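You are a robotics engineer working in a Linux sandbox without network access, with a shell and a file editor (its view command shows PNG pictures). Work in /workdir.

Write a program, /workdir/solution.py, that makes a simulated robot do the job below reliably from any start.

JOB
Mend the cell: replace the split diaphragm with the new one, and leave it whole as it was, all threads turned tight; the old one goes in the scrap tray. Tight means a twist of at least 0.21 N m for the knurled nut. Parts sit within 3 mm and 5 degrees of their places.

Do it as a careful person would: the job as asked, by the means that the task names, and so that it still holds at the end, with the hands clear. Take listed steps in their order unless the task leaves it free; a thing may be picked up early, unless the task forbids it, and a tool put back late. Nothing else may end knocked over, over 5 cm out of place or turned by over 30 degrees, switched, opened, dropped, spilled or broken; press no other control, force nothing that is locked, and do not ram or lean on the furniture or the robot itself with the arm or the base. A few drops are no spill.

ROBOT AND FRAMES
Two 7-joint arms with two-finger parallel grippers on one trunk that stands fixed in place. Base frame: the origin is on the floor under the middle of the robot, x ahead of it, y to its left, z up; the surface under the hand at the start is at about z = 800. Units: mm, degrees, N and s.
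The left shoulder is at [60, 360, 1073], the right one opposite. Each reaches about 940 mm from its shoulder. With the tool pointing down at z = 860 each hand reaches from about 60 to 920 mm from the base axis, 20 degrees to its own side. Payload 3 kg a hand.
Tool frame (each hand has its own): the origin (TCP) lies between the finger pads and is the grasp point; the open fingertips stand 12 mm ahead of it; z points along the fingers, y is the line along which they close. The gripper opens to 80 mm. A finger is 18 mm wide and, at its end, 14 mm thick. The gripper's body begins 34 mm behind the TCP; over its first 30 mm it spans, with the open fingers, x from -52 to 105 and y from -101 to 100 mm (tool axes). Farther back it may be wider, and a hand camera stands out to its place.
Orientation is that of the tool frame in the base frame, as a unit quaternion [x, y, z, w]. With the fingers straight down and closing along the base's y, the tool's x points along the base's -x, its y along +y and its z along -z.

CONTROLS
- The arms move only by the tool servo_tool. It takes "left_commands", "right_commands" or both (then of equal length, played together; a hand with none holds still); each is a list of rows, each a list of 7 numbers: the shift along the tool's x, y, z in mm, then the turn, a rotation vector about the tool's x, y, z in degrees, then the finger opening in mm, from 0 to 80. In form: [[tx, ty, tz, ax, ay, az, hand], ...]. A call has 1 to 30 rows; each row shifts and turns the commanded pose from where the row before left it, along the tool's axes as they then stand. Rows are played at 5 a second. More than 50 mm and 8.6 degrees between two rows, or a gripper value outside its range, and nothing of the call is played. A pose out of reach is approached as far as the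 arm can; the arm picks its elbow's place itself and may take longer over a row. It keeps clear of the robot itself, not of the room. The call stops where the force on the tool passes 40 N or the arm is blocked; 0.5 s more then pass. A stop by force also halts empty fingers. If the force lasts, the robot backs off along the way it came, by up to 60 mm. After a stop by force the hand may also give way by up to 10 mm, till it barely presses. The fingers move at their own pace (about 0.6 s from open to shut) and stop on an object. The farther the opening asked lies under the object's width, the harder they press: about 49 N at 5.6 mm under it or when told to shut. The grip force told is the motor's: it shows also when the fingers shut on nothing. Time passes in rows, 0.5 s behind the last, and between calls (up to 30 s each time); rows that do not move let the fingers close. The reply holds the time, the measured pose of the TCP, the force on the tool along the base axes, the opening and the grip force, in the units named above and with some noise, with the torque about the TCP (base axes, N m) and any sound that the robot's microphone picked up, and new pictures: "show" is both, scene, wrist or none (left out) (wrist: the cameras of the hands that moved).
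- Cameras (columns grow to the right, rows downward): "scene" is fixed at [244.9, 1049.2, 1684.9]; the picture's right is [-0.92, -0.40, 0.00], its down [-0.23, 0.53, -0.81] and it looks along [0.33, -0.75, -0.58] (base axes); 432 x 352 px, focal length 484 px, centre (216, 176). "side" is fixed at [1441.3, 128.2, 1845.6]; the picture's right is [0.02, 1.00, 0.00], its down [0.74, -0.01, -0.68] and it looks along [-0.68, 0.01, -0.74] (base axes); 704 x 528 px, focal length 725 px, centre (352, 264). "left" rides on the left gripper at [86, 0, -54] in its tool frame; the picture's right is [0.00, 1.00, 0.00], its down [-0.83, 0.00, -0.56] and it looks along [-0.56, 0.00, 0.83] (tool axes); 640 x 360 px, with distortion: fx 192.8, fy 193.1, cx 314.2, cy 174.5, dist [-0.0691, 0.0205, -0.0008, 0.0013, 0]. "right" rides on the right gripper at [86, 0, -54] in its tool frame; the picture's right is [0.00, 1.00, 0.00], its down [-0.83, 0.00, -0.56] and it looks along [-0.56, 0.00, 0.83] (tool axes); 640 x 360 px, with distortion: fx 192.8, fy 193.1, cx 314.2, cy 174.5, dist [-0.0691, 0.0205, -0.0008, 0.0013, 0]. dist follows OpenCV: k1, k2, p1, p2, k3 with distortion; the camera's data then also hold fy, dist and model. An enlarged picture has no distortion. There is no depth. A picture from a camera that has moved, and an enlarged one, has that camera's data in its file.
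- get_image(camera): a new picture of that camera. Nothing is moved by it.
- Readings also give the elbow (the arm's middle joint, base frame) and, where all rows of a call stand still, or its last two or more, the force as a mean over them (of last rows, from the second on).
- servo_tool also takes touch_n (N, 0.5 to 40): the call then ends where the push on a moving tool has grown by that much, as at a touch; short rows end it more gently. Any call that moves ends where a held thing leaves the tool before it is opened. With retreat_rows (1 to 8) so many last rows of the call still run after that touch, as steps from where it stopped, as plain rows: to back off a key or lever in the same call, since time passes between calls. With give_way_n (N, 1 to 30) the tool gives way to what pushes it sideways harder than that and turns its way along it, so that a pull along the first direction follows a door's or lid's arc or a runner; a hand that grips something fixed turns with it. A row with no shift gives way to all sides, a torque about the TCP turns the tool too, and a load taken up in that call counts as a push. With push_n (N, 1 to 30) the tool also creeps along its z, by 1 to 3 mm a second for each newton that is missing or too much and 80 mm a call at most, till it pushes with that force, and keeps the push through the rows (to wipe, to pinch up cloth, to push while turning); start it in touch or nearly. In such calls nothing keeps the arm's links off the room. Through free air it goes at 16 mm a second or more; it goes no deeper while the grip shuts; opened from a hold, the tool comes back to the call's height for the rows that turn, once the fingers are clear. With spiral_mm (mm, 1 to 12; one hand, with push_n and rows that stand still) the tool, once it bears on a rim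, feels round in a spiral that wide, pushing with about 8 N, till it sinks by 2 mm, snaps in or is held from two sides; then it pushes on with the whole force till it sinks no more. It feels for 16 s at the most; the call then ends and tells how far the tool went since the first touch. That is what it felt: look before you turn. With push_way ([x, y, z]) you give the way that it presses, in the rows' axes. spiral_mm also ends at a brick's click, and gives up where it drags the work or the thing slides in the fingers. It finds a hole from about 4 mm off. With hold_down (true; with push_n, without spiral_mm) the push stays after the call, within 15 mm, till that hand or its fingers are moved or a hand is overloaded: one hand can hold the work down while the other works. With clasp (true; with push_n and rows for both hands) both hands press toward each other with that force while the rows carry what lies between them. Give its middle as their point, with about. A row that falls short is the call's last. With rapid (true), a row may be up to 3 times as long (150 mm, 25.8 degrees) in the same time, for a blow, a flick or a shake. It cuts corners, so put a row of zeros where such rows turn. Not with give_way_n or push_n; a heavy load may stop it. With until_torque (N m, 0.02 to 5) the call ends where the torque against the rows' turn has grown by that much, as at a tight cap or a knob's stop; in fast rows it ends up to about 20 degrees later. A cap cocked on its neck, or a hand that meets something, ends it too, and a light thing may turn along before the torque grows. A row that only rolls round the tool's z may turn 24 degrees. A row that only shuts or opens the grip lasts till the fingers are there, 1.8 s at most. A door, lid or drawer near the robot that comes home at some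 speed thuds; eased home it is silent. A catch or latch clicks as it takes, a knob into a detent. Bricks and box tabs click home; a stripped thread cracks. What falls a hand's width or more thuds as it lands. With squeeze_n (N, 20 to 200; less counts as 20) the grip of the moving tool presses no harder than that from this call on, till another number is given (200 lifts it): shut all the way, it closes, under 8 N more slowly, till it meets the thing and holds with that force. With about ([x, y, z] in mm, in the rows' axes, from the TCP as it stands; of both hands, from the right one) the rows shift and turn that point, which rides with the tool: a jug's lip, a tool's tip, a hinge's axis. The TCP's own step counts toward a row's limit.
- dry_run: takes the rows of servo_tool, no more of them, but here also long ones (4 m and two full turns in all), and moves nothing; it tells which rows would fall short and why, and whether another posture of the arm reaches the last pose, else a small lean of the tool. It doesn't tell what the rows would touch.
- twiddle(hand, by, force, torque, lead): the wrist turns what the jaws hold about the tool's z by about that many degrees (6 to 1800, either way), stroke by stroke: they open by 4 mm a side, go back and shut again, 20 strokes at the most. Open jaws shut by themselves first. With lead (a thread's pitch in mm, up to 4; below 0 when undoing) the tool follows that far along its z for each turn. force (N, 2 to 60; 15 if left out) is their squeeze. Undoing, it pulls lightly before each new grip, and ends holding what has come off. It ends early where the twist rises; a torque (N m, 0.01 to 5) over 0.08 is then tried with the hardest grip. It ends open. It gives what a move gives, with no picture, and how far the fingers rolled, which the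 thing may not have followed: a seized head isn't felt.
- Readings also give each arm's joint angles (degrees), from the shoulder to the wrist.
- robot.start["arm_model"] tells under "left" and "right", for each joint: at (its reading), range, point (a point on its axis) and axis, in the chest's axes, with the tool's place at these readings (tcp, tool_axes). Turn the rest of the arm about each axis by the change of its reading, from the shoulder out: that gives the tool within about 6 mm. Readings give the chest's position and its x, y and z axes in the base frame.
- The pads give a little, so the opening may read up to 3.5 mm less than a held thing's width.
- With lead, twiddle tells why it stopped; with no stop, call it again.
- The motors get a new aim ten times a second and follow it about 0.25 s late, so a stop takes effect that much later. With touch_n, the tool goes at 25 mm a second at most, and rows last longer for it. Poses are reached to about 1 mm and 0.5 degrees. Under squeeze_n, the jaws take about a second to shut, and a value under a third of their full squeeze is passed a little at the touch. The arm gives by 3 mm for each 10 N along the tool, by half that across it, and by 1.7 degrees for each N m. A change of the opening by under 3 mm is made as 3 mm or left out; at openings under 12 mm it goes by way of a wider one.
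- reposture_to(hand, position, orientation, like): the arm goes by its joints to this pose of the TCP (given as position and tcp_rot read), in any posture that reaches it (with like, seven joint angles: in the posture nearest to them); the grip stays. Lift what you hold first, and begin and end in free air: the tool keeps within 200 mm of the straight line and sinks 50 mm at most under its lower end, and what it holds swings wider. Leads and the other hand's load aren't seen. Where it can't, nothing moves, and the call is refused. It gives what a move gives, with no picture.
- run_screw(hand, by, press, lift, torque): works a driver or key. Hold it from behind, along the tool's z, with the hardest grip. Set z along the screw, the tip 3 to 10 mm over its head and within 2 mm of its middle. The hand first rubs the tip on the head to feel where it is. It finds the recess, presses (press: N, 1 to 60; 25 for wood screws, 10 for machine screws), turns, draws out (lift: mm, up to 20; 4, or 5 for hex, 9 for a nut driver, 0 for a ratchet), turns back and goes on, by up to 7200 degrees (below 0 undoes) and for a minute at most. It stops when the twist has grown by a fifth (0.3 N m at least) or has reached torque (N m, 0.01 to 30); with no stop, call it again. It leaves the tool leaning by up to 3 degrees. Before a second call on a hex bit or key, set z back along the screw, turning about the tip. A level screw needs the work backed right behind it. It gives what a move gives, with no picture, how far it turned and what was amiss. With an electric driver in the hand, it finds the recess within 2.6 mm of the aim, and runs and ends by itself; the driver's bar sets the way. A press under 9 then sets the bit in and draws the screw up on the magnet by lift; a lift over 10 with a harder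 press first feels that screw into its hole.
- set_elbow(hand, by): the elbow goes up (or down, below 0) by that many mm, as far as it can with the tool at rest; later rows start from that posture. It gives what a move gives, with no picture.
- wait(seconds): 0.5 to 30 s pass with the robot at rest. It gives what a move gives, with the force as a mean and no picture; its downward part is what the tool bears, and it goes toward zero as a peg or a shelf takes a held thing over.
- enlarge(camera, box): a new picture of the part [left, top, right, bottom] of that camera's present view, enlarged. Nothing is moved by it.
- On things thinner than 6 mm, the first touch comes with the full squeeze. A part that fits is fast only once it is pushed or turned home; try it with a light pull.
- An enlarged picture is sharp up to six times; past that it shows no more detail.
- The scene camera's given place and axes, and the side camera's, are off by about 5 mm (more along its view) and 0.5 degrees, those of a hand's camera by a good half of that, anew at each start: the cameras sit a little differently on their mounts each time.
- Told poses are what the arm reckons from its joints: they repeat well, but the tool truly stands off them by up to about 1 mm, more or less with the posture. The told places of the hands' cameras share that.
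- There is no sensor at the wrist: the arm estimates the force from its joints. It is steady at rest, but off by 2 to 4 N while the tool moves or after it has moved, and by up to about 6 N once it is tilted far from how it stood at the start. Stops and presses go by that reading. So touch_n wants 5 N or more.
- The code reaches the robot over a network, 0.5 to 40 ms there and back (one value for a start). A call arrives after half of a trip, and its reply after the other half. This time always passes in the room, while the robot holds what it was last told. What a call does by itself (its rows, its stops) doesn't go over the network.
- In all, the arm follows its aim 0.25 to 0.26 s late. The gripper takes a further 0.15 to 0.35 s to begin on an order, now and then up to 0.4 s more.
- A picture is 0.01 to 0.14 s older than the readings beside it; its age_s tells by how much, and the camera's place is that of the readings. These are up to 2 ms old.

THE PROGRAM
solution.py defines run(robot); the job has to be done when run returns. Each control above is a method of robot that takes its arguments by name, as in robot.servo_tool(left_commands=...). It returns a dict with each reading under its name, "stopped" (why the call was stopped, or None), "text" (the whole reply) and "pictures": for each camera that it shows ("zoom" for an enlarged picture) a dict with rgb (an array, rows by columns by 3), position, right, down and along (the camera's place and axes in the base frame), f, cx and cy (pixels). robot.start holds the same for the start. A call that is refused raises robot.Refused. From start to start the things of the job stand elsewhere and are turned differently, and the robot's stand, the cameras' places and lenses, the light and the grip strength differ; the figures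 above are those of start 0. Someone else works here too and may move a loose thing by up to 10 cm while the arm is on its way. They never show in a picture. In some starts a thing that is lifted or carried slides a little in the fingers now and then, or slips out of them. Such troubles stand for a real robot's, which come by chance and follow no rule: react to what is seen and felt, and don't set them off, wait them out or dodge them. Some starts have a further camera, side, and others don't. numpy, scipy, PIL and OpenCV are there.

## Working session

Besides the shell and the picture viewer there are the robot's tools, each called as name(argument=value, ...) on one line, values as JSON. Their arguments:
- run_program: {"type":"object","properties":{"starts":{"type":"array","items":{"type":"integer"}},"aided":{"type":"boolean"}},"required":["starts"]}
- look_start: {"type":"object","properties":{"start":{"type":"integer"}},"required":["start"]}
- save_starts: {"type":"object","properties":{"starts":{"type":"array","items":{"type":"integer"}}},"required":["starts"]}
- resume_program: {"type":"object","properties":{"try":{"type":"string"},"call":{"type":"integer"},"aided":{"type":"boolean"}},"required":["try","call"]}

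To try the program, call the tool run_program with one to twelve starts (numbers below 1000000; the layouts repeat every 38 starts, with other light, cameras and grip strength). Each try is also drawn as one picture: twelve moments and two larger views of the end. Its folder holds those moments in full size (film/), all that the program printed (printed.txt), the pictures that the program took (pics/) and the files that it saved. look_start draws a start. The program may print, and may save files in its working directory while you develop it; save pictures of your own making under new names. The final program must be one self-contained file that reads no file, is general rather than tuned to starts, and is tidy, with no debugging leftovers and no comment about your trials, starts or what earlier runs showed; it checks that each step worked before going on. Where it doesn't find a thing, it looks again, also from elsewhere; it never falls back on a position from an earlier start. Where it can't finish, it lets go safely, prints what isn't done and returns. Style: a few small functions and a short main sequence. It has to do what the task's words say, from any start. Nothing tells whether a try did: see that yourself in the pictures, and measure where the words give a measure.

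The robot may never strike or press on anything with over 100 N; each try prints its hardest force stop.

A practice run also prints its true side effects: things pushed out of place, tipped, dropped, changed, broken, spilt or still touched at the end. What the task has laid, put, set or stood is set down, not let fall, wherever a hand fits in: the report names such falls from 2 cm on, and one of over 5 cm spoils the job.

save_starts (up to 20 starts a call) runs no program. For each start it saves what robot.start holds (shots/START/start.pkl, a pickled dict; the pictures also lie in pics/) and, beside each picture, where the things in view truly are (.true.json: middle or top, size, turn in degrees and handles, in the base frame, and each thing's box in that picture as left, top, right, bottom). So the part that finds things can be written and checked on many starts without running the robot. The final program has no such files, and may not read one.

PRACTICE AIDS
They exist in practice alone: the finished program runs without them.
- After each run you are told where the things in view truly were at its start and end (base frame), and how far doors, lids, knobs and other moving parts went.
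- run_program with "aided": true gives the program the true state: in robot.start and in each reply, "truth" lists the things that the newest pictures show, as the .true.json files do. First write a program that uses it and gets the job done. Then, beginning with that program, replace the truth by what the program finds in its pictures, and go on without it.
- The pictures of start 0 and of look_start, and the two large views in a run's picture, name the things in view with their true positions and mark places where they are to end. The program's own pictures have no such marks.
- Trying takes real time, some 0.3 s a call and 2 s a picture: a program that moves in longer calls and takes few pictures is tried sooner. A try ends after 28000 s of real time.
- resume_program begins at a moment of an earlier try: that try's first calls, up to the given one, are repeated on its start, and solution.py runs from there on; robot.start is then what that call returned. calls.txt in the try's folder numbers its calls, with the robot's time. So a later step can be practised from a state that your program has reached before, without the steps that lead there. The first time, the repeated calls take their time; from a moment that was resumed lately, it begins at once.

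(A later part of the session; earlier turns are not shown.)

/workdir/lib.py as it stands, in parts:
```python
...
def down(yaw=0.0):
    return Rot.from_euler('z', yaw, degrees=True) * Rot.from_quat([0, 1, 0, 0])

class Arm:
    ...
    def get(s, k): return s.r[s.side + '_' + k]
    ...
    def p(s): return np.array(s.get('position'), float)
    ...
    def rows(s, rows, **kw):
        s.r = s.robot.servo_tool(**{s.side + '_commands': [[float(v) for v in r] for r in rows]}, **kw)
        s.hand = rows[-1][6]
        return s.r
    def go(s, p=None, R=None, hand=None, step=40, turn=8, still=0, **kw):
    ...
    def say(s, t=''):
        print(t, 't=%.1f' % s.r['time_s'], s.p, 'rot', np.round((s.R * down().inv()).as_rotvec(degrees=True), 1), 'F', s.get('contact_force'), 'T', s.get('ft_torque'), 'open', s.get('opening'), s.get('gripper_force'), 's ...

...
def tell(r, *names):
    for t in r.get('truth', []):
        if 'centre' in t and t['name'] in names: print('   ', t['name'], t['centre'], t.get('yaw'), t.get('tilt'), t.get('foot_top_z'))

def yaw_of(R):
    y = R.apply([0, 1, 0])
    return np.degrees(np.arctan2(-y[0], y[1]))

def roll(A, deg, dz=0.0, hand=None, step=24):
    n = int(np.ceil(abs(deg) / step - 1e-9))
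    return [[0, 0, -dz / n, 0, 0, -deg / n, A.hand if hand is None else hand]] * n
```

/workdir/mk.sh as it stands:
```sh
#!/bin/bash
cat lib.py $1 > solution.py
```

run_program(starts=[0,1,2,3,4,5,6,7,8,9,11,12], aided=true)

```text
start 0: the program ran to its end; ended at 13 s after 11 calls; force stops 0; side effects: none; picture: runs/009_start0/film.png
truly, at the start (base frame, mm): new diaphragm middle [762.0, 31.0, 805.0], turned 168.0 degrees; clamp flange middle [742.0, 154.0, 869.0], turned -93.0 degrees; knurled nut middle [783.0, 152.0, 876.0], turned -93.0 degrees; knurled nut middle [700.0, 109.0, 876.0], turned -93.0 degrees; knurled nut middle [705.0, 203.0, 876.0], turned -93.0 degrees; split diaphragm middle [729.0, 155.0, 852.0], turned -93.0 degrees; scrap tray top [590.0, -39.0, 803.0], turned 157.0 degrees; scrap tray middle [590.0, -39.0, 815.0], turned 157.0 degrees
truly, at the end (base frame, mm): new diaphragm middle [762.0, 31.0, 805.0], turned 168.0 degrees; clamp flange middle [742.0, 154.0, 869.0], turned -93.0 degrees; knurled nut middle [783.0, 152.0, 876.0], turned -93.0 degrees; knurled nut middle [700.0, 109.0, 876.0], turned -93.0 degrees; knurled nut middle [705.0, 203.0, 876.0], turned -93.0 degrees; split diaphragm middle [729.0, 155.0, 852.0], turned -93.0 degrees; scrap tray top [590.0, -39.0, 803.0], turned 157.0 degrees; leaflet middle [957.0, 260.0, 933.0], turned -91.0 degrees; scrap tray middle [590.0, -39.0, 815.0], turned 157.0 degrees; retest tray middle [624.0, -486.0, 817.0], turned -95.0 degrees
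grip 35.9
grip 35.4
cell [729.33 154.67 876.  ] leaflet [{'name': 'leaflet', 'centre': [957.0, 260.0, 933.0], 'size': [420.0, 193.0, 265.0], 'yaw': -91.0, 'tilt': 0, 'foot_top_z': [800.0, 1065.0]}]

start 1: the program ran to its end; ended at 12 s after 11 calls; force stops 0; side effects: none; picture: runs/009_start1/film.png
truly, at the start (base frame, mm): new diaphragm middle [594.0, -94.0, 805.0], turned 33.0 degrees; clamp flange middle [661.0, 33.0, 869.0], turned -92.0 degrees; knurled nut middle [702.0, 32.0, 876.0], turned -92.0 degrees; knurled nut middle [619.0, -12.0, 876.0], turned -92.0 degrees; knurled nut middle [623.0, 82.0, 876.0], turned -92.0 degrees; split diaphragm middle [648.0, 34.0, 852.0], turned -92.0 degrees; scrap tray top [614.0, -295.0, 803.0], turned -92.0 degrees; scrap tray middle [614.0, -295.0, 815.0], turned -92.0 degrees; leaflet middle [927.0, 103.0, 933.0], turned -96.0 degrees
truly, at the end (base frame, mm): new diaphragm middle [594.0, -94.0, 805.0], turned 33.0 degrees; clamp flange middle [661.0, 33.0, 869.0], turned -92.0 degrees; knurled nut middle [702.0, 32.0, 876.0], turned -92.0 degrees; knurled nut middle [619.0, -12.0, 876.0], turned -92.0 degrees; knurled nut middle [623.0, 82.0, 876.0], turned -92.0 degrees; split diaphragm middle [648.0, 34.0, 852.0], turned -92.0 degrees; scrap tray top [614.0, -295.0, 803.0], turned -92.0 degrees; leaflet middle [927.0, 103.0, 933.0], turned -96.0 degrees; scrap tray middle [614.0, -295.0, 815.0], turned -92.0 degrees; retest tray middle [550.0, -608.0, 817.0], turned -94.0 degrees
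grip 31.3
grip 35.3
cell [648.  34. 876.] leaflet [{'name': 'leaflet', 'centre': [927.0, 103.0, 933.0], 'size': [420.0, 193.0, 265.0], 'yaw': -96.0, 'tilt': 0, 'foot_top_z': [800.0, 1065.0]}]

start 2: the program ran to its end; ended at 14 s after 11 calls; force stops 0; side effects: none; picture: runs/009_start2/film.png
truly, at the start (base frame, mm): new diaphragm middle [672.0, 82.0, 805.0], turned 119.0 degrees; clamp flange middle [771.0, 225.0, 869.0], turned -83.0 degrees; knurled nut middle [811.0, 230.0, 876.0], turned -83.0 degrees; knurled nut middle [737.0, 174.0, 876.0], turned -83.0 degrees; knurled nut middle [726.0, 266.0, 876.0], turned -83.0 degrees; split diaphragm middle [758.0, 223.0, 852.0], turned -83.0 degrees; scrap tray top [787.0, -46.0, 803.0], turned -178.0 degrees; scrap tray middle [787.0, -46.0, 815.0], turned -178.0 degrees
truly, at the end (base frame, mm): new diaphragm middle [672.0, 82.0, 805.0], turned 119.0 degrees; clamp flange middle [771.0, 225.0, 869.0], turned -83.0 degrees; knurled nut middle [811.0, 230.0, 876.0], turned -83.0 degrees; knurled nut middle [737.0, 174.0, 876.0], turned -83.0 degrees; knurled nut middle [726.0, 266.0, 876.0], turned -83.0 degrees; split diaphragm middle [758.0, 223.0, 852.0], turned -83.0 degrees; scrap tray top [787.0, -46.0, 803.0], turned -178.0 degrees; leaflet middle [1001.0, 315.0, 933.0], turned -92.0 degrees; scrap tray middle [787.0, -46.0, 815.0], turned -178.0 degrees
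grip 31.0
grip 31.0
cell [758.   223.33 876.  ] leaflet [{'name': 'leaflet', 'centre': [1001.0, 315.0, 933.0], 'size': [420.0, 193.0, 265.0], 'yaw': -92.0, 'tilt': 0, 'foot_top_z': [800.0, 1065.0]}]

start 3: the program crashed; ended at 1 s after 2 calls; force stops 0; side effects: none; picture: runs/009_start3/film.png
truly, at the start (base frame, mm): new diaphragm middle [616.0, -128.0, 805.0], turned 7.0 degrees; clamp flange middle [669.0, 28.0, 869.0], turned -93.0 degrees; knurled nut middle [709.0, 26.0, 876.0], turned -93.0 degrees; knurled nut middle [626.0, -16.0, 876.0], turned -93.0 degrees; knurled nut middle [631.0, 77.0, 876.0], turned -93.0 degrees; split diaphragm middle [655.0, 29.0, 852.0], turned -93.0 degrees; scrap tray top [616.0, -299.0, 803.0], turned -93.0 degrees; scrap tray middle [616.0, -299.0, 815.0], turned -93.0 degrees
truly, at the end (base frame, mm): new diaphragm middle [616.0, -128.0, 805.0], turned 7.0 degrees; clamp flange middle [669.0, 28.0, 869.0], turned -93.0 degrees; knurled nut middle [709.0, 26.0, 876.0], turned -93.0 degrees; knurled nut middle [626.0, -16.0, 876.0], turned -93.0 degrees; knurled nut middle [631.0, 77.0, 876.0], turned -93.0 degrees; split diaphragm middle [655.0, 29.0, 852.0], turned -93.0 degrees; scrap tray top [616.0, -299.0, 803.0], turned -93.0 degrees; scrap tray middle [616.0, -299.0, 815.0], turned -93.0 degrees; retest tray middle [547.0, -611.0, 817.0], turned -95.0 degrees
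grip 30.9
Traceback (most recent call last):
  File "solution.py", line 66, in run
    L.go([540,100,1130],down(0),still=1,show='wrist'); keep('survey',L.r,'left')
    ~~~~^^^^^^^^^^^^^^^^^^^^^^^^^^^^^^^^^^^^^^^^^^^^^
  File "solution.py", line 36, in go
    s.rows(rows[:30], **kw); rows = rows[30:]
    ~~~~~~^^^^^^^^^^^^^^^^^
  File "solution.py", line 20, in rows
    s.r = s.robot.servo_tool(**{s.side + '_commands': [[float(v) for v in r] for r in rows]}, **kw)
          ~~~~~~~~~~~~~~~~~~^^^^^^^^^^^^^^^^^^^^^^^^^^^^^^^^^^^^^^^^^^^^^^^^^^^^^^^^^^^^^^^^^^^^^^^
Refused: 80.1 is not a number from 0 to 80

start 4: the program ran to its end; ended at 12 s after 11 calls; force stops 0; side effects: none; picture: runs/009_start4/film.png
truly, at the start (base frame, mm): new diaphragm middle [484.0, -223.0, 805.0], turned 147.0 degrees; clamp flange middle [655.0, -32.0, 869.0], turned -96.0 degrees; knurled nut middle [696.0, -37.0, 876.0], turned -96.0 degrees; knurled nut middle [610.0, -75.0, 876.0], turned -96.0 degrees; knurled nut middle [621.0, 18.0, 876.0], turned -96.0 degrees; split diaphragm middle [642.0, -31.0, 852.0], turned -96.0 degrees; scrap tray top [587.0, -357.0, 803.0], turned -96.0 degrees; scrap tray middle [587.0, -357.0, 815.0], turned -96.0 degrees
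truly, at the end (base frame, mm): new diaphragm middle [484.0, -223.0, 805.0], turned 147.0 degrees; clamp flange middle [655.0, -32.0, 869.0], turned -96.0 degrees; knurled nut middle [696.0, -37.0, 876.0], turned -96.0 degrees; knurled nut middle [610.0, -75.0, 876.0], turned -96.0 degrees; knurled nut middle [621.0, 18.0, 876.0], turned -96.0 degrees; split diaphragm middle [642.0, -31.0, 852.0], turned -96.0 degrees; scrap tray top [587.0, -357.0, 803.0], turned -96.0 degrees; leaflet middle [900.0, -146.0, 933.0], turned -91.0 degrees; scrap tray middle [587.0, -357.0, 815.0], turned -96.0 degrees
grip 33.0
grip 33.3
cell [642.33 -31.33 876.  ] leaflet [{'name': 'leaflet', 'centre': [900.0, -146.0, 933.0], 'size': [420.0, 193.0, 265.0], 'yaw': -91.0, 'tilt': 0, 'foot_top_z': [800.0, 1065.0]}]

start 5: the program ran to its end; ended at 13 s after 11 calls; force stops 0; side effects: none; picture: runs/009_start5/film.png
truly, at the start (base frame, mm): new diaphragm middle [581.0, -31.0, 805.0], turned 121.0 degrees; clamp flange middle [730.0, 36.0, 869.0], turned -94.0 degrees; knurled nut middle [771.0, 34.0, 876.0], turned -94.0 degrees; knurled nut middle [687.0, -8.0, 876.0], turned -94.0 degrees; knurled nut middle [693.0, 86.0, 876.0], turned -94.0 degrees; split diaphragm middle [717.0, 37.0, 852.0], turned -94.0 degrees; scrap tray top [675.0, -291.0, 803.0], turned -94.0 degrees; scrap tray middle [675.0, -291.0, 815.0], turned -94.0 degrees
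truly, at the end (base frame, mm): new diaphragm middle [581.0, -31.0, 805.0], turned 121.0 degrees; clamp flange middle [730.0, 36.0, 869.0], turned -94.0 degrees; knurled nut middle [771.0, 34.0, 876.0], turned -94.0 degrees; knurled nut middle [687.0, -8.0, 876.0], turned -94.0 degrees; knurled nut middle [693.0, 86.0, 876.0], turned -94.0 degrees; split diaphragm middle [717.0, 37.0, 852.0], turned -94.0 degrees; scrap tray top [675.0, -291.0, 803.0], turned -94.0 degrees; leaflet middle [961.0, -94.0, 933.0], turned -109.0 degrees; scrap tray middle [675.0, -291.0, 815.0], turned -94.0 degrees
grip 27.5
grip 30.3
cell [717.    37.33 876.  ] leaflet [{'name': 'leaflet', 'centre': [961.0, -94.0, 933.0], 'size': [420.0, 193.0, 265.0], 'yaw': -109.0, 'tilt': 0, 'foot_top_z': [800.0, 1065.0]}]

start 6: the program ran to its end; ended at 14 s after 11 calls; force stops 0; side effects: none; picture: runs/009_start6/film.png
truly, at the start (base frame, mm): new diaphragm middle [512.0, 168.0, 805.0], turned -77.0 degrees; clamp flange middle [698.0, 224.0, 869.0], turned -88.0 degrees; knurled nut middle [738.0, 226.0, 876.0], turned -88.0 degrees; knurled nut middle [659.0, 176.0, 876.0], turned -88.0 degrees; knurled nut middle [656.0, 270.0, 876.0], turned -88.0 degrees; split diaphragm middle [684.0, 224.0, 852.0], turned -88.0 degrees; scrap tray top [759.0, 50.0, 803.0], turned -75.0 degrees; scrap tray middle [759.0, 50.0, 815.0], turned -75.0 degrees
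truly, at the end (base frame, mm): new diaphragm middle [512.0, 168.0, 805.0], turned -77.0 degrees; clamp flange middle [698.0, 224.0, 869.0], turned -88.0 degrees; knurled nut middle [738.0, 226.0, 876.0], turned -88.0 degrees; knurled nut middle [659.0, 176.0, 876.0], turned -88.0 degrees; knurled nut middle [656.0, 270.0, 876.0], turned -88.0 degrees; split diaphragm middle [684.0, 224.0, 852.0], turned -88.0 degrees; scrap tray top [759.0, 50.0, 803.0], turned -75.0 degrees; scrap tray middle [759.0, 50.0, 815.0], turned -75.0 degrees; leaflet middle [986.0, 274.0, 933.0], turned -97.0 degrees; retest tray middle [639.0, -423.0, 817.0], turned -90.0 degrees
grip 30.5
grip 21.7
cell [684.33 224.   876.  ] leaflet [{'name': 'leaflet', 'centre': [986.0, 274.0, 933.0], 'size': [420.0, 193.0, 265.0], 'yaw': -97.0, 'tilt': 0, 'foot_top_z': [800.0, 1065.0]}]

start 7: the program ran to its end; ended at 15 s after 11 calls; force stops 0; side effects: none; picture: runs/009_start7/film.png
truly, at the start (base frame, mm): new diaphragm middle [864.0, 149.0, 805.0], turned 16.0 degrees; clamp flange middle [796.0, 294.0, 869.0], turned -83.0 degrees; knurled nut middle [836.0, 299.0, 876.0], turned -83.0 degrees; knurled nut middle [761.0, 243.0, 876.0], turned -83.0 degrees; knurled nut middle [750.0, 336.0, 876.0], turned -83.0 degrees; split diaphragm middle [782.0, 293.0, 852.0], turned -83.0 degrees; scrap tray top [692.0, 34.0, 803.0], turned -20.0 degrees; scrap tray middle [692.0, 34.0, 815.0], turned -20.0 degrees
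truly, at the end (base frame, mm): new diaphragm middle [864.0, 149.0, 805.0], turned 16.0 degrees; clamp flange middle [796.0, 294.0, 869.0], turned -83.0 degrees; knurled nut middle [836.0, 299.0, 876.0], turned -83.0 degrees; knurled nut middle [761.0, 243.0, 876.0], turned -83.0 degrees; knurled nut middle [750.0, 336.0, 876.0], turned -83.0 degrees; split diaphragm middle [782.0, 293.0, 852.0], turned -83.0 degrees; scrap tray top [692.0, 34.0, 803.0], turned -20.0 degrees; leaflet middle [1026.0, 286.0, 933.0], turned -79.0 degrees; scrap tray middle [692.0, 34.0, 815.0], turned -20.0 degrees
grip 36.2
grip 35.9
cell [782.33 292.67 876.  ] leaflet [{'name': 'leaflet', 'centre': [1026.0, 286.0, 933.0], 'size': [420.0, 193.0, 265.0], 'yaw': -79.0, 'tilt': 0, 'foot_top_z': [800.0, 1065.0]}]

start 8: the program ran to its end; ended at 13 s after 11 calls; force stops 0; side effects: none; picture: runs/009_start8/film.png
truly, at the start (base frame, mm): new diaphragm middle [760.0, 81.0, 805.0], turned 66.0 degrees; clamp flange middle [655.0, 111.0, 869.0], turned -90.0 degrees; knurled nut middle [695.0, 111.0, 876.0], turned -90.0 degrees; knurled nut middle [614.0, 64.0, 876.0], turned -90.0 degrees; knurled nut middle [615.0, 158.0, 876.0], turned -90.0 degrees; split diaphragm middle [641.0, 111.0, 852.0], turned -90.0 degrees; scrap tray top [620.0, -219.0, 803.0], turned -90.0 degrees; scrap tray middle [620.0, -219.0, 815.0], turned -90.0 degrees; retest tray middle [569.0, -534.0, 817.0], turned -92.0 degrees; lab balance tare button middle [790.0, -585.0, 861.0], slid to -0.0 (shut 0.0, open 2.0); balance pan middle [910.0, -525.0, 893.0], turned -90.0 degrees; leaflet middle [926.0, 10.0, 933.0], turned -90.0 degrees
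truly, at the end (base frame, mm): new diaphragm middle [760.0, 81.0, 805.0], turned 66.0 degrees; clamp flange middle [655.0, 111.0, 869.0], turned -90.0 degrees; knurled nut middle [695.0, 111.0, 876.0], turned -90.0 degrees; knurled nut middle [614.0, 64.0, 876.0], turned -90.0 degrees; knurled nut middle [615.0, 158.0, 876.0], turned -90.0 degrees; split diaphragm middle [641.0, 111.0, 852.0], turned -90.0 degrees; scrap tray top [620.0, -219.0, 803.0], turned -90.0 degrees; leaflet middle [926.0, 10.0, 933.0], turned -90.0 degrees; scrap tray middle [620.0, -219.0, 815.0], turned -90.0 degrees; retest tray middle [569.0, -534.0, 817.0], turned -92.0 degrees
truly, parts that move: lab balance tare button slides from 0 (shut) to 2 (open) mm: -0 at the start, -0 to -0 on the way, -0 at the end
grip 28.7
grip 28.9
cell [641.33 111.   876.  ] leaflet [{'name': 'leaflet', 'centre': [926.0, 10.0, 933.0], 'size': [420.0, 193.0, 265.0], 'yaw': -90.0, 'tilt': 0, 'foot_top_z': [800.0, 1065.0]}]

start 9: the program ran to its end; ended at 12 s after 11 calls; force stops 0; side effects: none; picture: runs/009_start9/film.png
truly, at the start (base frame, mm): new diaphragm middle [784.0, -139.0, 805.0], turned 30.0 degrees; clamp flange middle [763.0, 44.0, 869.0], turned -93.0 degrees; knurled nut middle [804.0, 42.0, 876.0], turned -93.0 degrees; knurled nut middle [720.0, -1.0, 876.0], turned -93.0 degrees; knurled nut middle [725.0, 93.0, 876.0], turned -93.0 degrees; split diaphragm middle [750.0, 45.0, 852.0], turned -93.0 degrees; scrap tray top [712.0, -284.0, 803.0], turned -93.0 degrees; scrap tray middle [712.0, -284.0, 815.0], turned -93.0 degrees
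truly, at the end (base frame, mm): new diaphragm middle [784.0, -139.0, 805.0], turned 30.0 degrees; clamp flange middle [763.0, 44.0, 869.0], turned -93.0 degrees; knurled nut middle [804.0, 42.0, 876.0], turned -93.0 degrees; knurled nut middle [720.0, -1.0, 876.0], turned -93.0 degrees; knurled nut middle [725.0, 93.0, 876.0], turned -93.0 degrees; split diaphragm middle [750.0, 45.0, 852.0], turned -93.0 degrees; scrap tray top [712.0, -284.0, 803.0], turned -93.0 degrees; leaflet middle [1040.0, 9.0, 933.0], turned -87.0 degrees; scrap tray middle [712.0, -284.0, 815.0], turned -93.0 degrees
grip 28.8
grip 26.6
cell [749.67  44.67 876.  ] leaflet [{'name': 'leaflet', 'centre': [1040.0, 9.0, 933.0], 'size': [420.0, 193.0, 265.0], 'yaw': -87.0, 'tilt': 0, 'foot_top_z': [800.0, 1065.0]}]

start 11: the program crashed; ended at 2 s after 2 calls; force stops 0; side effects: none; picture: runs/009_start11/film.png
truly, at the start (base frame, mm): new diaphragm middle [674.0, -46.0, 805.0], turned 84.0 degrees; clamp flange middle [740.0, 103.0, 869.0], turned -89.0 degrees; knurled nut middle [781.0, 104.0, 876.0], turned -89.0 degrees; knurled nut middle [701.0, 56.0, 876.0], turned -89.0 degrees; knurled nut middle [699.0, 149.0, 876.0], turned -89.0 degrees; split diaphragm middle [727.0, 103.0, 852.0], turned -89.0 degrees; scrap tray top [716.0, -227.0, 803.0], turned -89.0 degrees; scrap tray middle [716.0, -227.0, 815.0], turned -89.0 degrees; retest tray middle [674.0, -543.0, 817.0], turned -91.0 degrees
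truly, at the end (base frame, mm): new diaphragm middle [674.0, -46.0, 805.0], turned 84.0 degrees; clamp flange middle [740.0, 103.0, 869.0], turned -89.0 degrees; knurled nut middle [781.0, 104.0, 876.0], turned -89.0 degrees; knurled nut middle [701.0, 56.0, 876.0], turned -89.0 degrees; knurled nut middle [699.0, 149.0, 876.0], turned -89.0 degrees; split diaphragm middle [727.0, 103.0, 852.0], turned -89.0 degrees; scrap tray top [716.0, -227.0, 803.0], turned -89.0 degrees; scrap tray middle [716.0, -227.0, 815.0], turned -89.0 degrees; retest tray middle [674.0, -543.0, 817.0], turned -91.0 degrees
grip 28.3
Traceback (most recent call last):
  File "solution.py", line 66, in run
    L.go([540,100,1130],down(0),still=1,show='wrist'); keep('survey',L.r,'left')
    ~~~~^^^^^^^^^^^^^^^^^^^^^^^^^^^^^^^^^^^^^^^^^^^^^
  File "solution.py", line 36, in go
    s.rows(rows[:30], **kw); rows = rows[30:]
    ~~~~~~^^^^^^^^^^^^^^^^^
  File "solution.py", line 20, in rows
    s.r = s.robot.servo_tool(**{s.side + '_commands': [[float(v) for v in r] for r in rows]}, **kw)
          ~~~~~~~~~~~~~~~~~~^^^^^^^^^^^^^^^^^^^^^^^^^^^^^^^^^^^^^^^^^^^^^^^^^^^^^^^^^^^^^^^^^^^^^^^
Refused: 80.1 is not a number from 0 to 80

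start 12: the program crashed; ended at 3 s after 2 calls; force stops 0; side effects: none; picture: runs/009_start12/film.png
truly, at the start (base frame, mm): new diaphragm middle [667.0, -98.0, 805.0], turned 60.0 degrees; clamp flange middle [645.0, 67.0, 869.0], turned -87.0 degrees; knurled nut middle [686.0, 69.0, 876.0], turned -87.0 degrees; knurled nut middle [607.0, 18.0, 876.0], turned -87.0 degrees; knurled nut middle [603.0, 112.0, 876.0], turned -87.0 degrees; split diaphragm middle [632.0, 66.0, 852.0], turned -87.0 degrees; scrap tray top [506.0, -115.0, 803.0], turned 64.0 degrees; scrap tray middle [506.0, -115.0, 815.0], turned 64.0 degrees; leaflet middle [832.0, 136.0, 933.0], turned -87.0 degrees
truly, at the end (base frame, mm): new diaphragm middle [667.0, -98.0, 805.0], turned 60.0 degrees; clamp flange middle [645.0, 67.0, 869.0], turned -87.0 degrees; knurled nut middle [686.0, 69.0, 876.0], turned -87.0 degrees; knurled nut middle [607.0, 18.0, 876.0], turned -87.0 degrees; knurled nut middle [603.0, 112.0, 876.0], turned -87.0 degrees; split diaphragm middle [632.0, 66.0, 852.0], turned -87.0 degrees; scrap tray top [506.0, -115.0, 803.0], turned 64.0 degrees; scrap tray middle [506.0, -115.0, 815.0], turned 64.0 degrees; leaflet middle [832.0, 136.0, 933.0], turned -87.0 degrees; retest tray middle [590.0, -581.0, 817.0], turned -89.0 degrees
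grip 27.2
Traceback (most recent call last):
  File "solution.py", line 66, in run
    L.go([540,100,1130],down(0),still=1,show='wrist'); keep('survey',L.r,'left')
    ~~~~^^^^^^^^^^^^^^^^^^^^^^^^^^^^^^^^^^^^^^^^^^^^^
  File "solution.py", line 36, in go
    s.rows(rows[:30], **kw); rows = rows[30:]
    ~~~~~~^^^^^^^^^^^^^^^^^
  File "solution.py", line 20, in rows
    s.r = s.robot.servo_tool(**{s.side + '_commands': [[float(v) for v in r] for r in rows]}, **kw)
          ~~~~~~~~~~~~~~~~~~^^^^^^^^^^^^^^^^^^^^^^^^^^^^^^^^^^^^^^^^^^^^^^^^^^^^^^^^^^^^^^^^^^^^^^^
Refused: 80.1 is not a number from 0 to 80
```

```bash
cd /workdir; ls runs; ls runs/$(ls runs | tail -1)
```

```text
003_start10
004_start10
005_start10
006_start10
007_start10
008_start10
009_start0
009_start1
009_start11
009_start12
009_start2
009_start3
009_start4
009_start5
009_start6
009_start7
009_start8
009_start9
calls.txt
film
film.png
pics
printed.txt
solution.py
views.pkl
```

```bash
cd /workdir; sed -i "s/s.hand = s.r\[side + '_opening'\]/s.hand = min(80, s.r[side + '_opening'])/" lib.py; ./mk.sh e7.py; cat > v1.py <<'E'
import pickle,glob,numpy as np
from PIL import Image
fs=sorted(glob.glob('runs/009_*/views.pkl'))
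for key in ('survey','c0'):
    ims=[pickle.load(open(f,'rb'))[key]['pic']['rgb'][:358] for f in fs][:9]
    Image.fromarray(np.vstack([np.hstack(ims[i:i+3]) for i in (0,3,6)])).save(f'pics/{key}.png')
E
python3 v1.py
```

```text
(no output)
```

View /workdir/pics/survey.png

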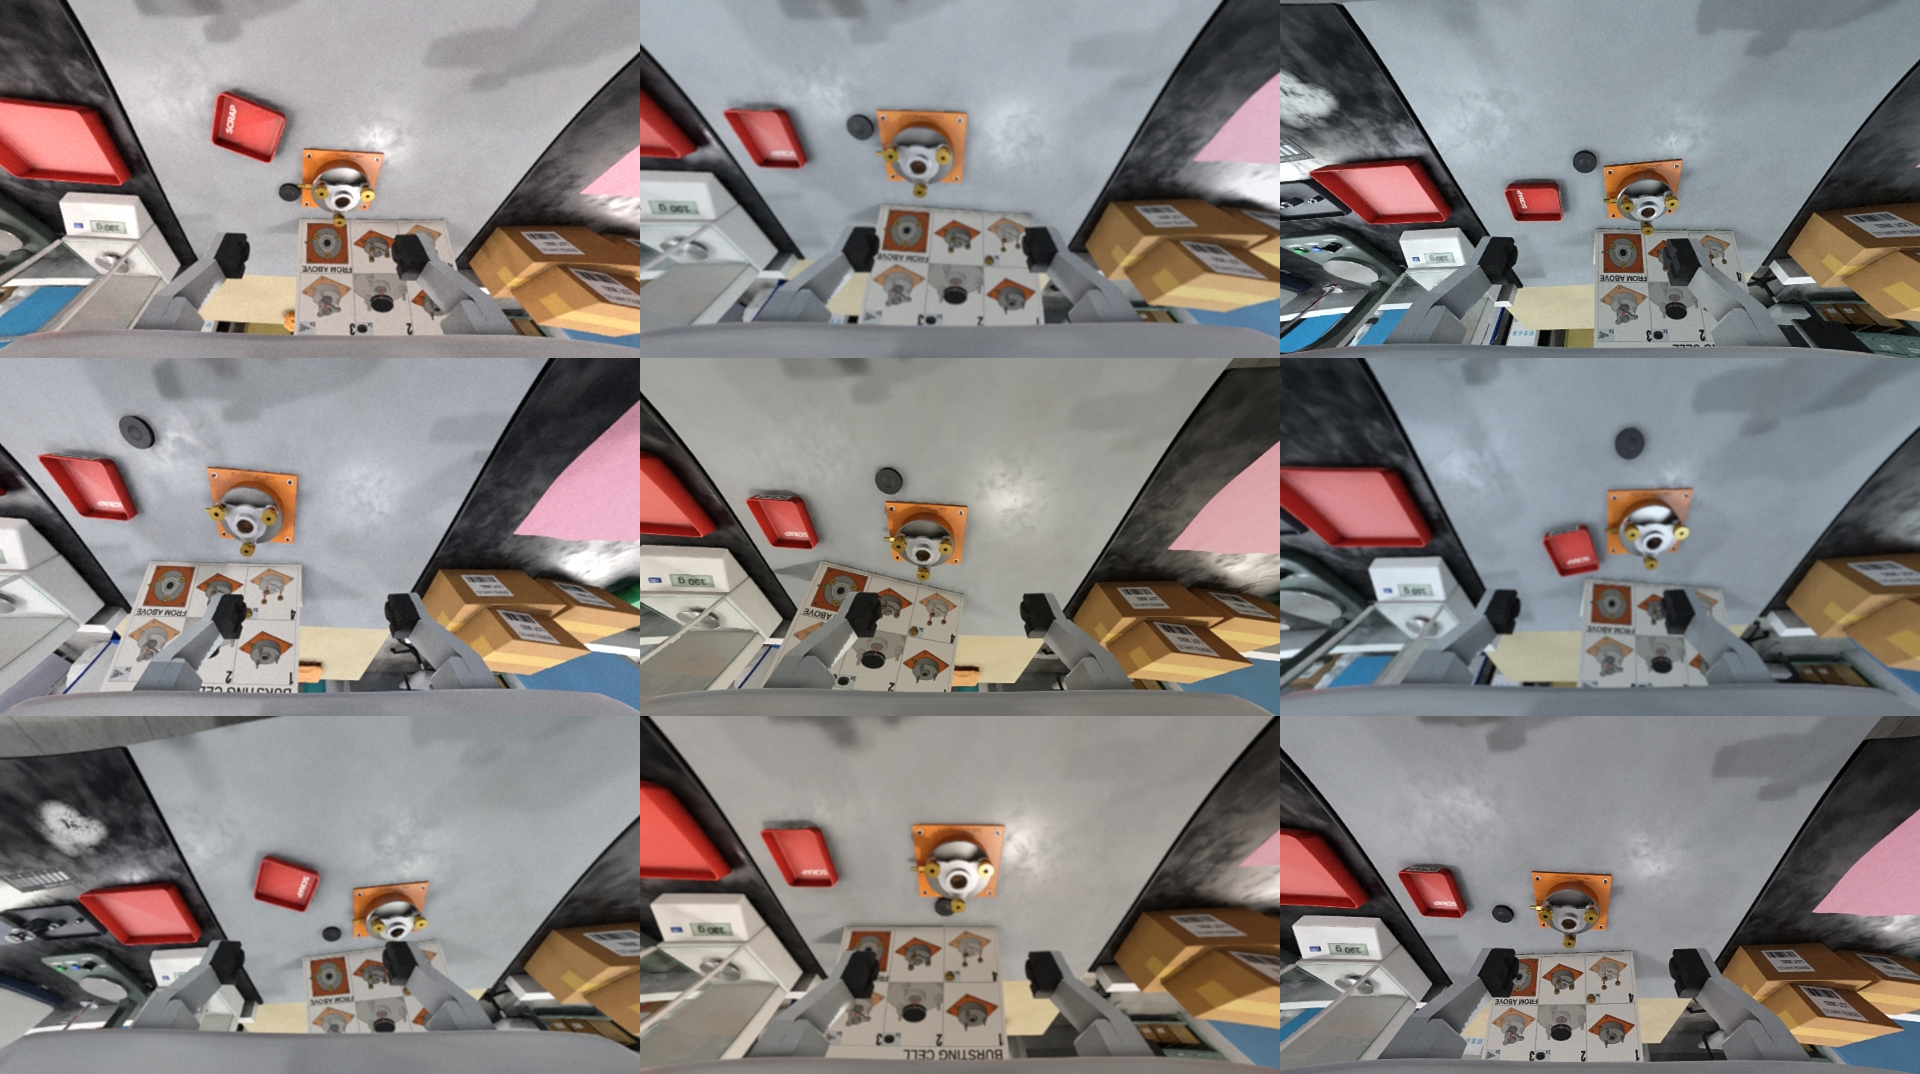

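View /workdir/pics/c0.png

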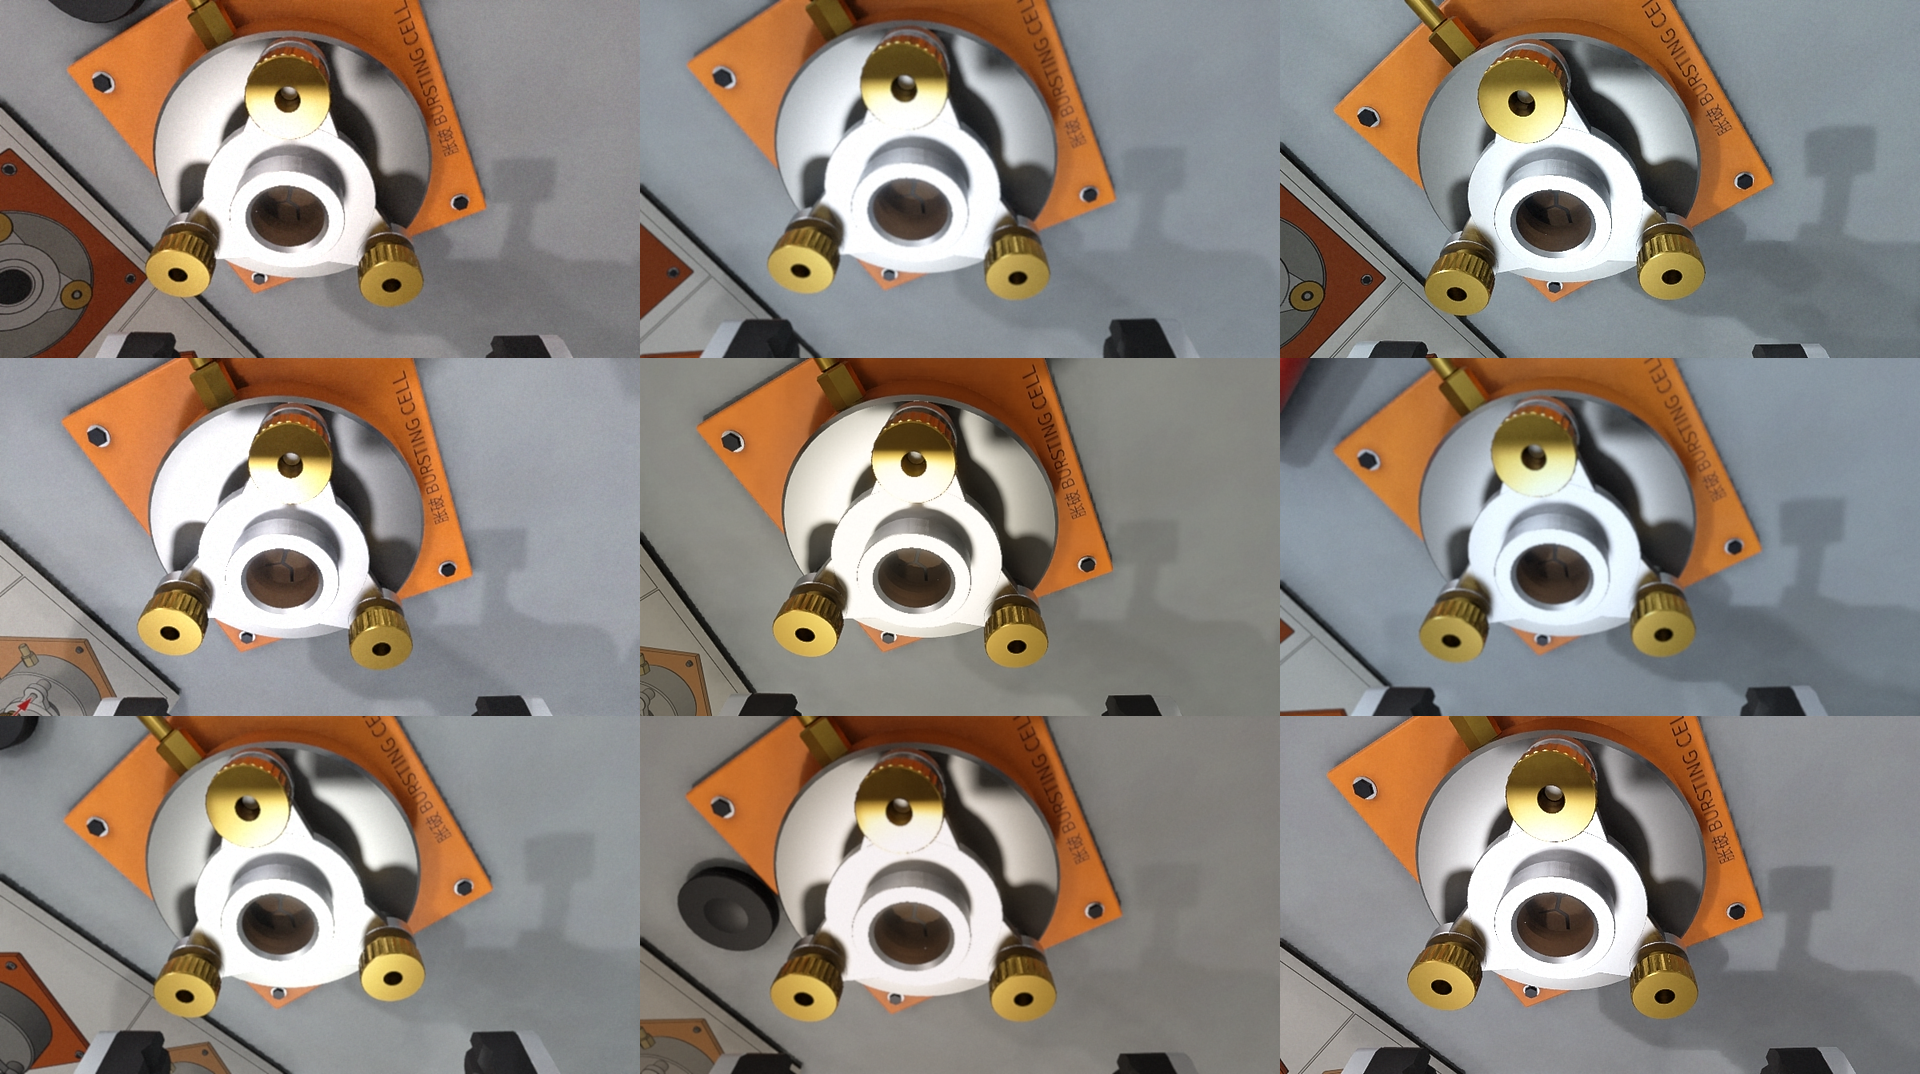

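```bash
cd /workdir; cat >> lib.py <<'E'

import pickle
DATA = {}
def snap(robot, A, name, box=None):
    r = robot.enlarge(camera=A.side, box=box) if box else robot.get_image(camera=A.side)
    pic = r['pictures']['zoom' if box else A.side]
    DATA[name] = dict(pic=pic, truth=r.get('truth'), p=A.p, q=A.get('tcp_rot'))
    Image.fromarray(pic['rgb']).save('v_%s.png' % name)
    pickle.dump(DATA, open('views.pkl', 'wb'))
    return r
WIDE=[170,80,460,243]; HAND=[220,190,410,297]
E
cat > e8.py <<'E'
def undo(robot,A,n,name):
    A.go([n[0],n[1],930],down(0),hand=38); 
    j7=A.get('joint angles')[6]
    A.rows(roll(A,-195-j7)); A.go([n[0],n[1],892.6],down(yaw_of(A.R)),step=20); A.say('at nut'); print(A.get('joint angles'))
    for k in range(12):
        A.rows([[0]*6+[0]]); z0=A.p[2]
        A.rows(roll(A,288,1+2.5)); print(k,'rise %.1f'%(A.p[2]-z0),A.p,A.get('contact_force'),A.get('joint angles'),A.r['time_s'])
        if A.p[2]-z0>2.4: break
        A.rows([[0,0,2.5,0,0,0,0],[0]*6+[36]]+roll(A,-288,-1 if k<5 else 0,hand=36))
    A.go(A.p+[0,0,15],step=8,touch_n=8); A.say('lift'); tell(snap(robot,A,name+'_held',HAND),'knurled nut')

def run(robot):
    A=Arm(robot,'left'); B=Arm(robot,'right')
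    B.go([480,-400,1150],down(0)); A.r=B.r
    c=np.array([650,66,0.])
    N=[(704,69),(621,112),(625,18)]
    A.go([630,66,960],down(60),still=1); snap(robot,A,'c0',WIDE)
    for k in (1,2):
        A.rows(roll(A,-120)+[[0]*6+[80]]); snap(robot,A,'c%d'%k,WIDE)
    A.rows(roll(A,180))
    for i,n in enumerate(N):
        undo(robot,A,n,'n%d'%i)
        A.rows(roll(A,-yaw_of(A.R)))
        spot=np.array([640-70*i,260,0.])
        A.go(spot+[0,0,915],down(0)); A.go(spot+[0,0,835]); snap(robot,A,'n%d_over'%i,HAND)
        A.go(spot+[0,0,812],step=4,touch_n=6); A.say('down')
        A.rows([[0]*6+[50]]); A.go(spot+[0,0,880]); tell(snap(robot,A,'n%d_parked'%i,WIDE),'knurled nut')
        A.go(spot+[0,0,930])
    A.go(c+[-10,0,940],down(0),hand=60); snap(robot,A,'flange_on',WIDE)
    A.go(c+[0,0,900]); A.go(c+[0,0,872],step=4,touch_n=6); A.say('flange touch')
    A.go(A.p+[0,0,1.5]); A.rows([[0]*6+[0]]); A.say('grip'); snap(robot,A,'flange_grip',[150,150,480,335])
    A.go(A.p+[0,0,30],step=5,touch_n=15,still=2); A.say('lift'); tell(snap(robot,A,'flange_held',[150,150,480,335]),'clamp flange','split diaphragm')
    robot.enlarge(camera='side',box=[250,130,450,330])
    spot=np.array([620,380,0.])
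    A.go(spot+[0,0,915]); A.go(spot+[0,0,840]); A.go(spot+[0,0,812],step=4,touch_n=6); A.say('down')
    A.rows([[0]*6+[62]]); A.go(spot+[0,0,890]); tell(snap(robot,A,'flange_parked',WIDE),'clamp flange')
    A.go(spot+[0,0,930]); A.go(c+[0,0,930],hand=68); snap(robot,A,'old_on',WIDE)
    robot.enlarge(camera='side',box=[400,280,540,400])
    A.go(c+[0,0,880]); A.go(c+[0,0,861],step=4,touch_n=6); A.say('old')
    A.rows([[0]*6+[0]],squeeze_n=25); A.say('grip'); snap(robot,A,'old_grip',HAND)
    A.go(A.p+[0,0,15],step=2,touch_n=20,still=2); A.say('lift'); tell(snap(robot,A,'old_held',HAND),'split diaphragm')
    A.go(c+[0,0,920]); spot=np.array([500,20,0.])
    A.go(spot+[0,0,920]); A.go(spot+[0,0,830]); A.go(spot+[0,0,805],step=4,touch_n=6); A.say('down')
    A.rows([[0]*6+[75]]); A.go(spot+[0,0,880]); tell(snap(robot,A,'old_parked',WIDE),'split diaphragm')
    A.go(spot+[0,0,930]); A.go(c+[-10,0,930],down(60)); snap(robot,A,'b0',WIDE)
    for k in (1,2):
        A.rows(roll(A,-120)+[[0]*6+[80]]); snap(robot,A,'b%d'%k,WIDE)
    A.rows(roll(A,180))
    robot.enlarge(camera='side',box=[400,280,540,400])
    A.go([c[0]+25,c[1],900],hand=80); snap(robot,A,'bare',[200,140,430,270])
E
./mk.sh e8.py
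```

```text
(no output)
```

run_program(starts=[10], aided=true)

```text
start 10: the program ran to its end; ended at 276 s after 163 calls; force stops 0; side effects: none; picture: runs/010_start10/film.png
truly, at the start (base frame, mm): new diaphragm middle [767.0, -14.0, 805.0], turned -69.0 degrees; clamp flange middle [663.0, 67.0, 869.0], turned -87.0 degrees; knurled nut middle [704.0, 69.0, 876.0], turned -87.0 degrees; knurled nut middle [625.0, 18.0, 876.0], turned -87.0 degrees; knurled nut middle [621.0, 112.0, 876.0], turned -87.0 degrees; split diaphragm middle [650.0, 66.0, 852.0], turned -87.0 degrees; scrap tray top [646.0, -264.0, 803.0], turned -87.0 degrees; scrap tray middle [646.0, -264.0, 815.0], turned -87.0 degrees
truly, at the end (base frame, mm): new diaphragm middle [767.0, -14.0, 805.0], turned -69.0 degrees; clamp flange middle [634.0, 381.0, 810.0], turned -87.0 degrees; knurled nut middle [639.0, 260.0, 810.0], turned 0.0 degrees; knurled nut middle [499.0, 260.0, 810.0], turned 0.0 degrees; knurled nut middle [571.0, 260.0, 810.0], turned -1.0 degrees; split diaphragm middle [501.0, 21.0, 805.0], turned -87.0 degrees; scrap tray top [646.0, -264.0, 803.0], turned -87.0 degrees; leaflet middle [949.0, -1.0, 933.0], turned -85.0 degrees; scrap tray middle [646.0, -264.0, 815.0], turned -87.0 degrees; retest tray middle [610.0, -581.0, 817.0], turned -89.0 degrees
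ft t=221.9 [625.7  18.2 913. ] rot [ 0.  -0.1 54.8] F [-0.5, -0.9, -0.9] T [0.14, 0.05, -0.07] open 26.1 48.3 stop None
    knurled nut [639.0, 260.0, 810.0] 0.0 0 [800.0, 820.0]
    knurled nut [626.0, 18.0, 902.0] 55.0 3 [891.0, 913.0]
    knurled nut [571.0, 260.0, 810.0] -1.0 0 [800.0, 820.0]
down t=228.1 [500.5 259.7 821.6] rot [-0.1  0.1 -0.7] F [-0.9, 1.1, 2.0] T [-0.09, 0.03, 0.05] open 26.1 47.7 stop stopped in row 6 (left hand): the force on the tool changed by as much as was asked; the commanded pose now lies on the row's line, as far along as the tool got
    knurled nut [639.0, 260.0, 810.0] 0.0 0 [800.0, 820.0]
    knurled nut [499.0, 260.0, 810.0] 0.0 0 [800.0, 820.0]
    knurled nut [571.0, 260.0, 810.0] -1.0 0 [800.0, 820.0]
flange touch t=236.1 [649.8  65.7 878.1] rot [0.2 0.  0.3] F [-1.4, 1.3, 1.3] T [-0.12, -0.11, 0.06] open 60.2 0.1 stop stopped in row 8 (left hand): the force on the tool changed by as much as was asked; the commanded pose now lies on the row's line, as far along as the tool got
grip t=238.4 [649.7  65.8 879.1] rot [ 0.2 -0.1  0.3] F [-1.4, 1.6, 1.0] T [-0.04, -0.12, 0.07] open 47.5 47.6 stop None
lift t=240.8 [649.   65.9 909.4] rot [ 0.2 -0.1  0.3] F [-0.9, 0.9, -1.4] T [0.02, -0.05, -0.1] open 47.5 48.0 stop None
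    clamp flange [663.0, 66.0, 899.0] -87.0 0 [888.0, 909.0]
    split diaphragm [650.0, 66.0, 852.0] -87.0 0 [847.0, 858.0]
down t=245.9 [620.5 379.9 821.1] rot [ 0.1 -0.1  0.3] F [-0.9, 1.2, 1.0] T [-0.03, -0.01, 0.07] open 47.5 47.8 stop stopped in row 7 (left hand): the force on the tool changed by as much as was asked; the commanded pose now lies on the row's line, as far along as the tool got
    clamp flange [634.0, 381.0, 810.0] -87.0 0 [800.0, 821.0]
old t=253.7 [650.6  66.5 861. ] rot [ 0.1 -0.1  0.3] F [-1.8, 1.0, 1.4] T [-0.03, -0.1, 0.03] open 68.5 0.0 stop None
grip t=255.4 [650.6  66.5 861. ] rot [ 0.1 -0.1  0.3] F [-2.0, 1.1, 1.3] T [-0.04, -0.11, 0.02] open 53.1 23.4 stop None
lift t=258.1 [650.6  66.2 875.8] rot [ 0.1 -0.1  0.3] F [-0.7, 0.3, 1.1] T [0.01, 0.0, 0.05] open 53.1 23.9 stop None
    split diaphragm [650.0, 66.0, 867.0] -87.0 1 [862.0, 873.0]
down t=263.8 [500.3  19.7 814. ] rot [ 0.1 -0.1  0.3] F [-2.1, -0.8, 2.5] T [0.12, -0.1, 0.09] open 53.1 22.9 stop stopped in row 7 (left hand): the force on the tool changed by as much as was asked; the commanded pose now lies on the row's line, as far along as the tool got
    split diaphragm [501.0, 21.0, 805.0] -87.0 0 [800.0, 811.0]
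```

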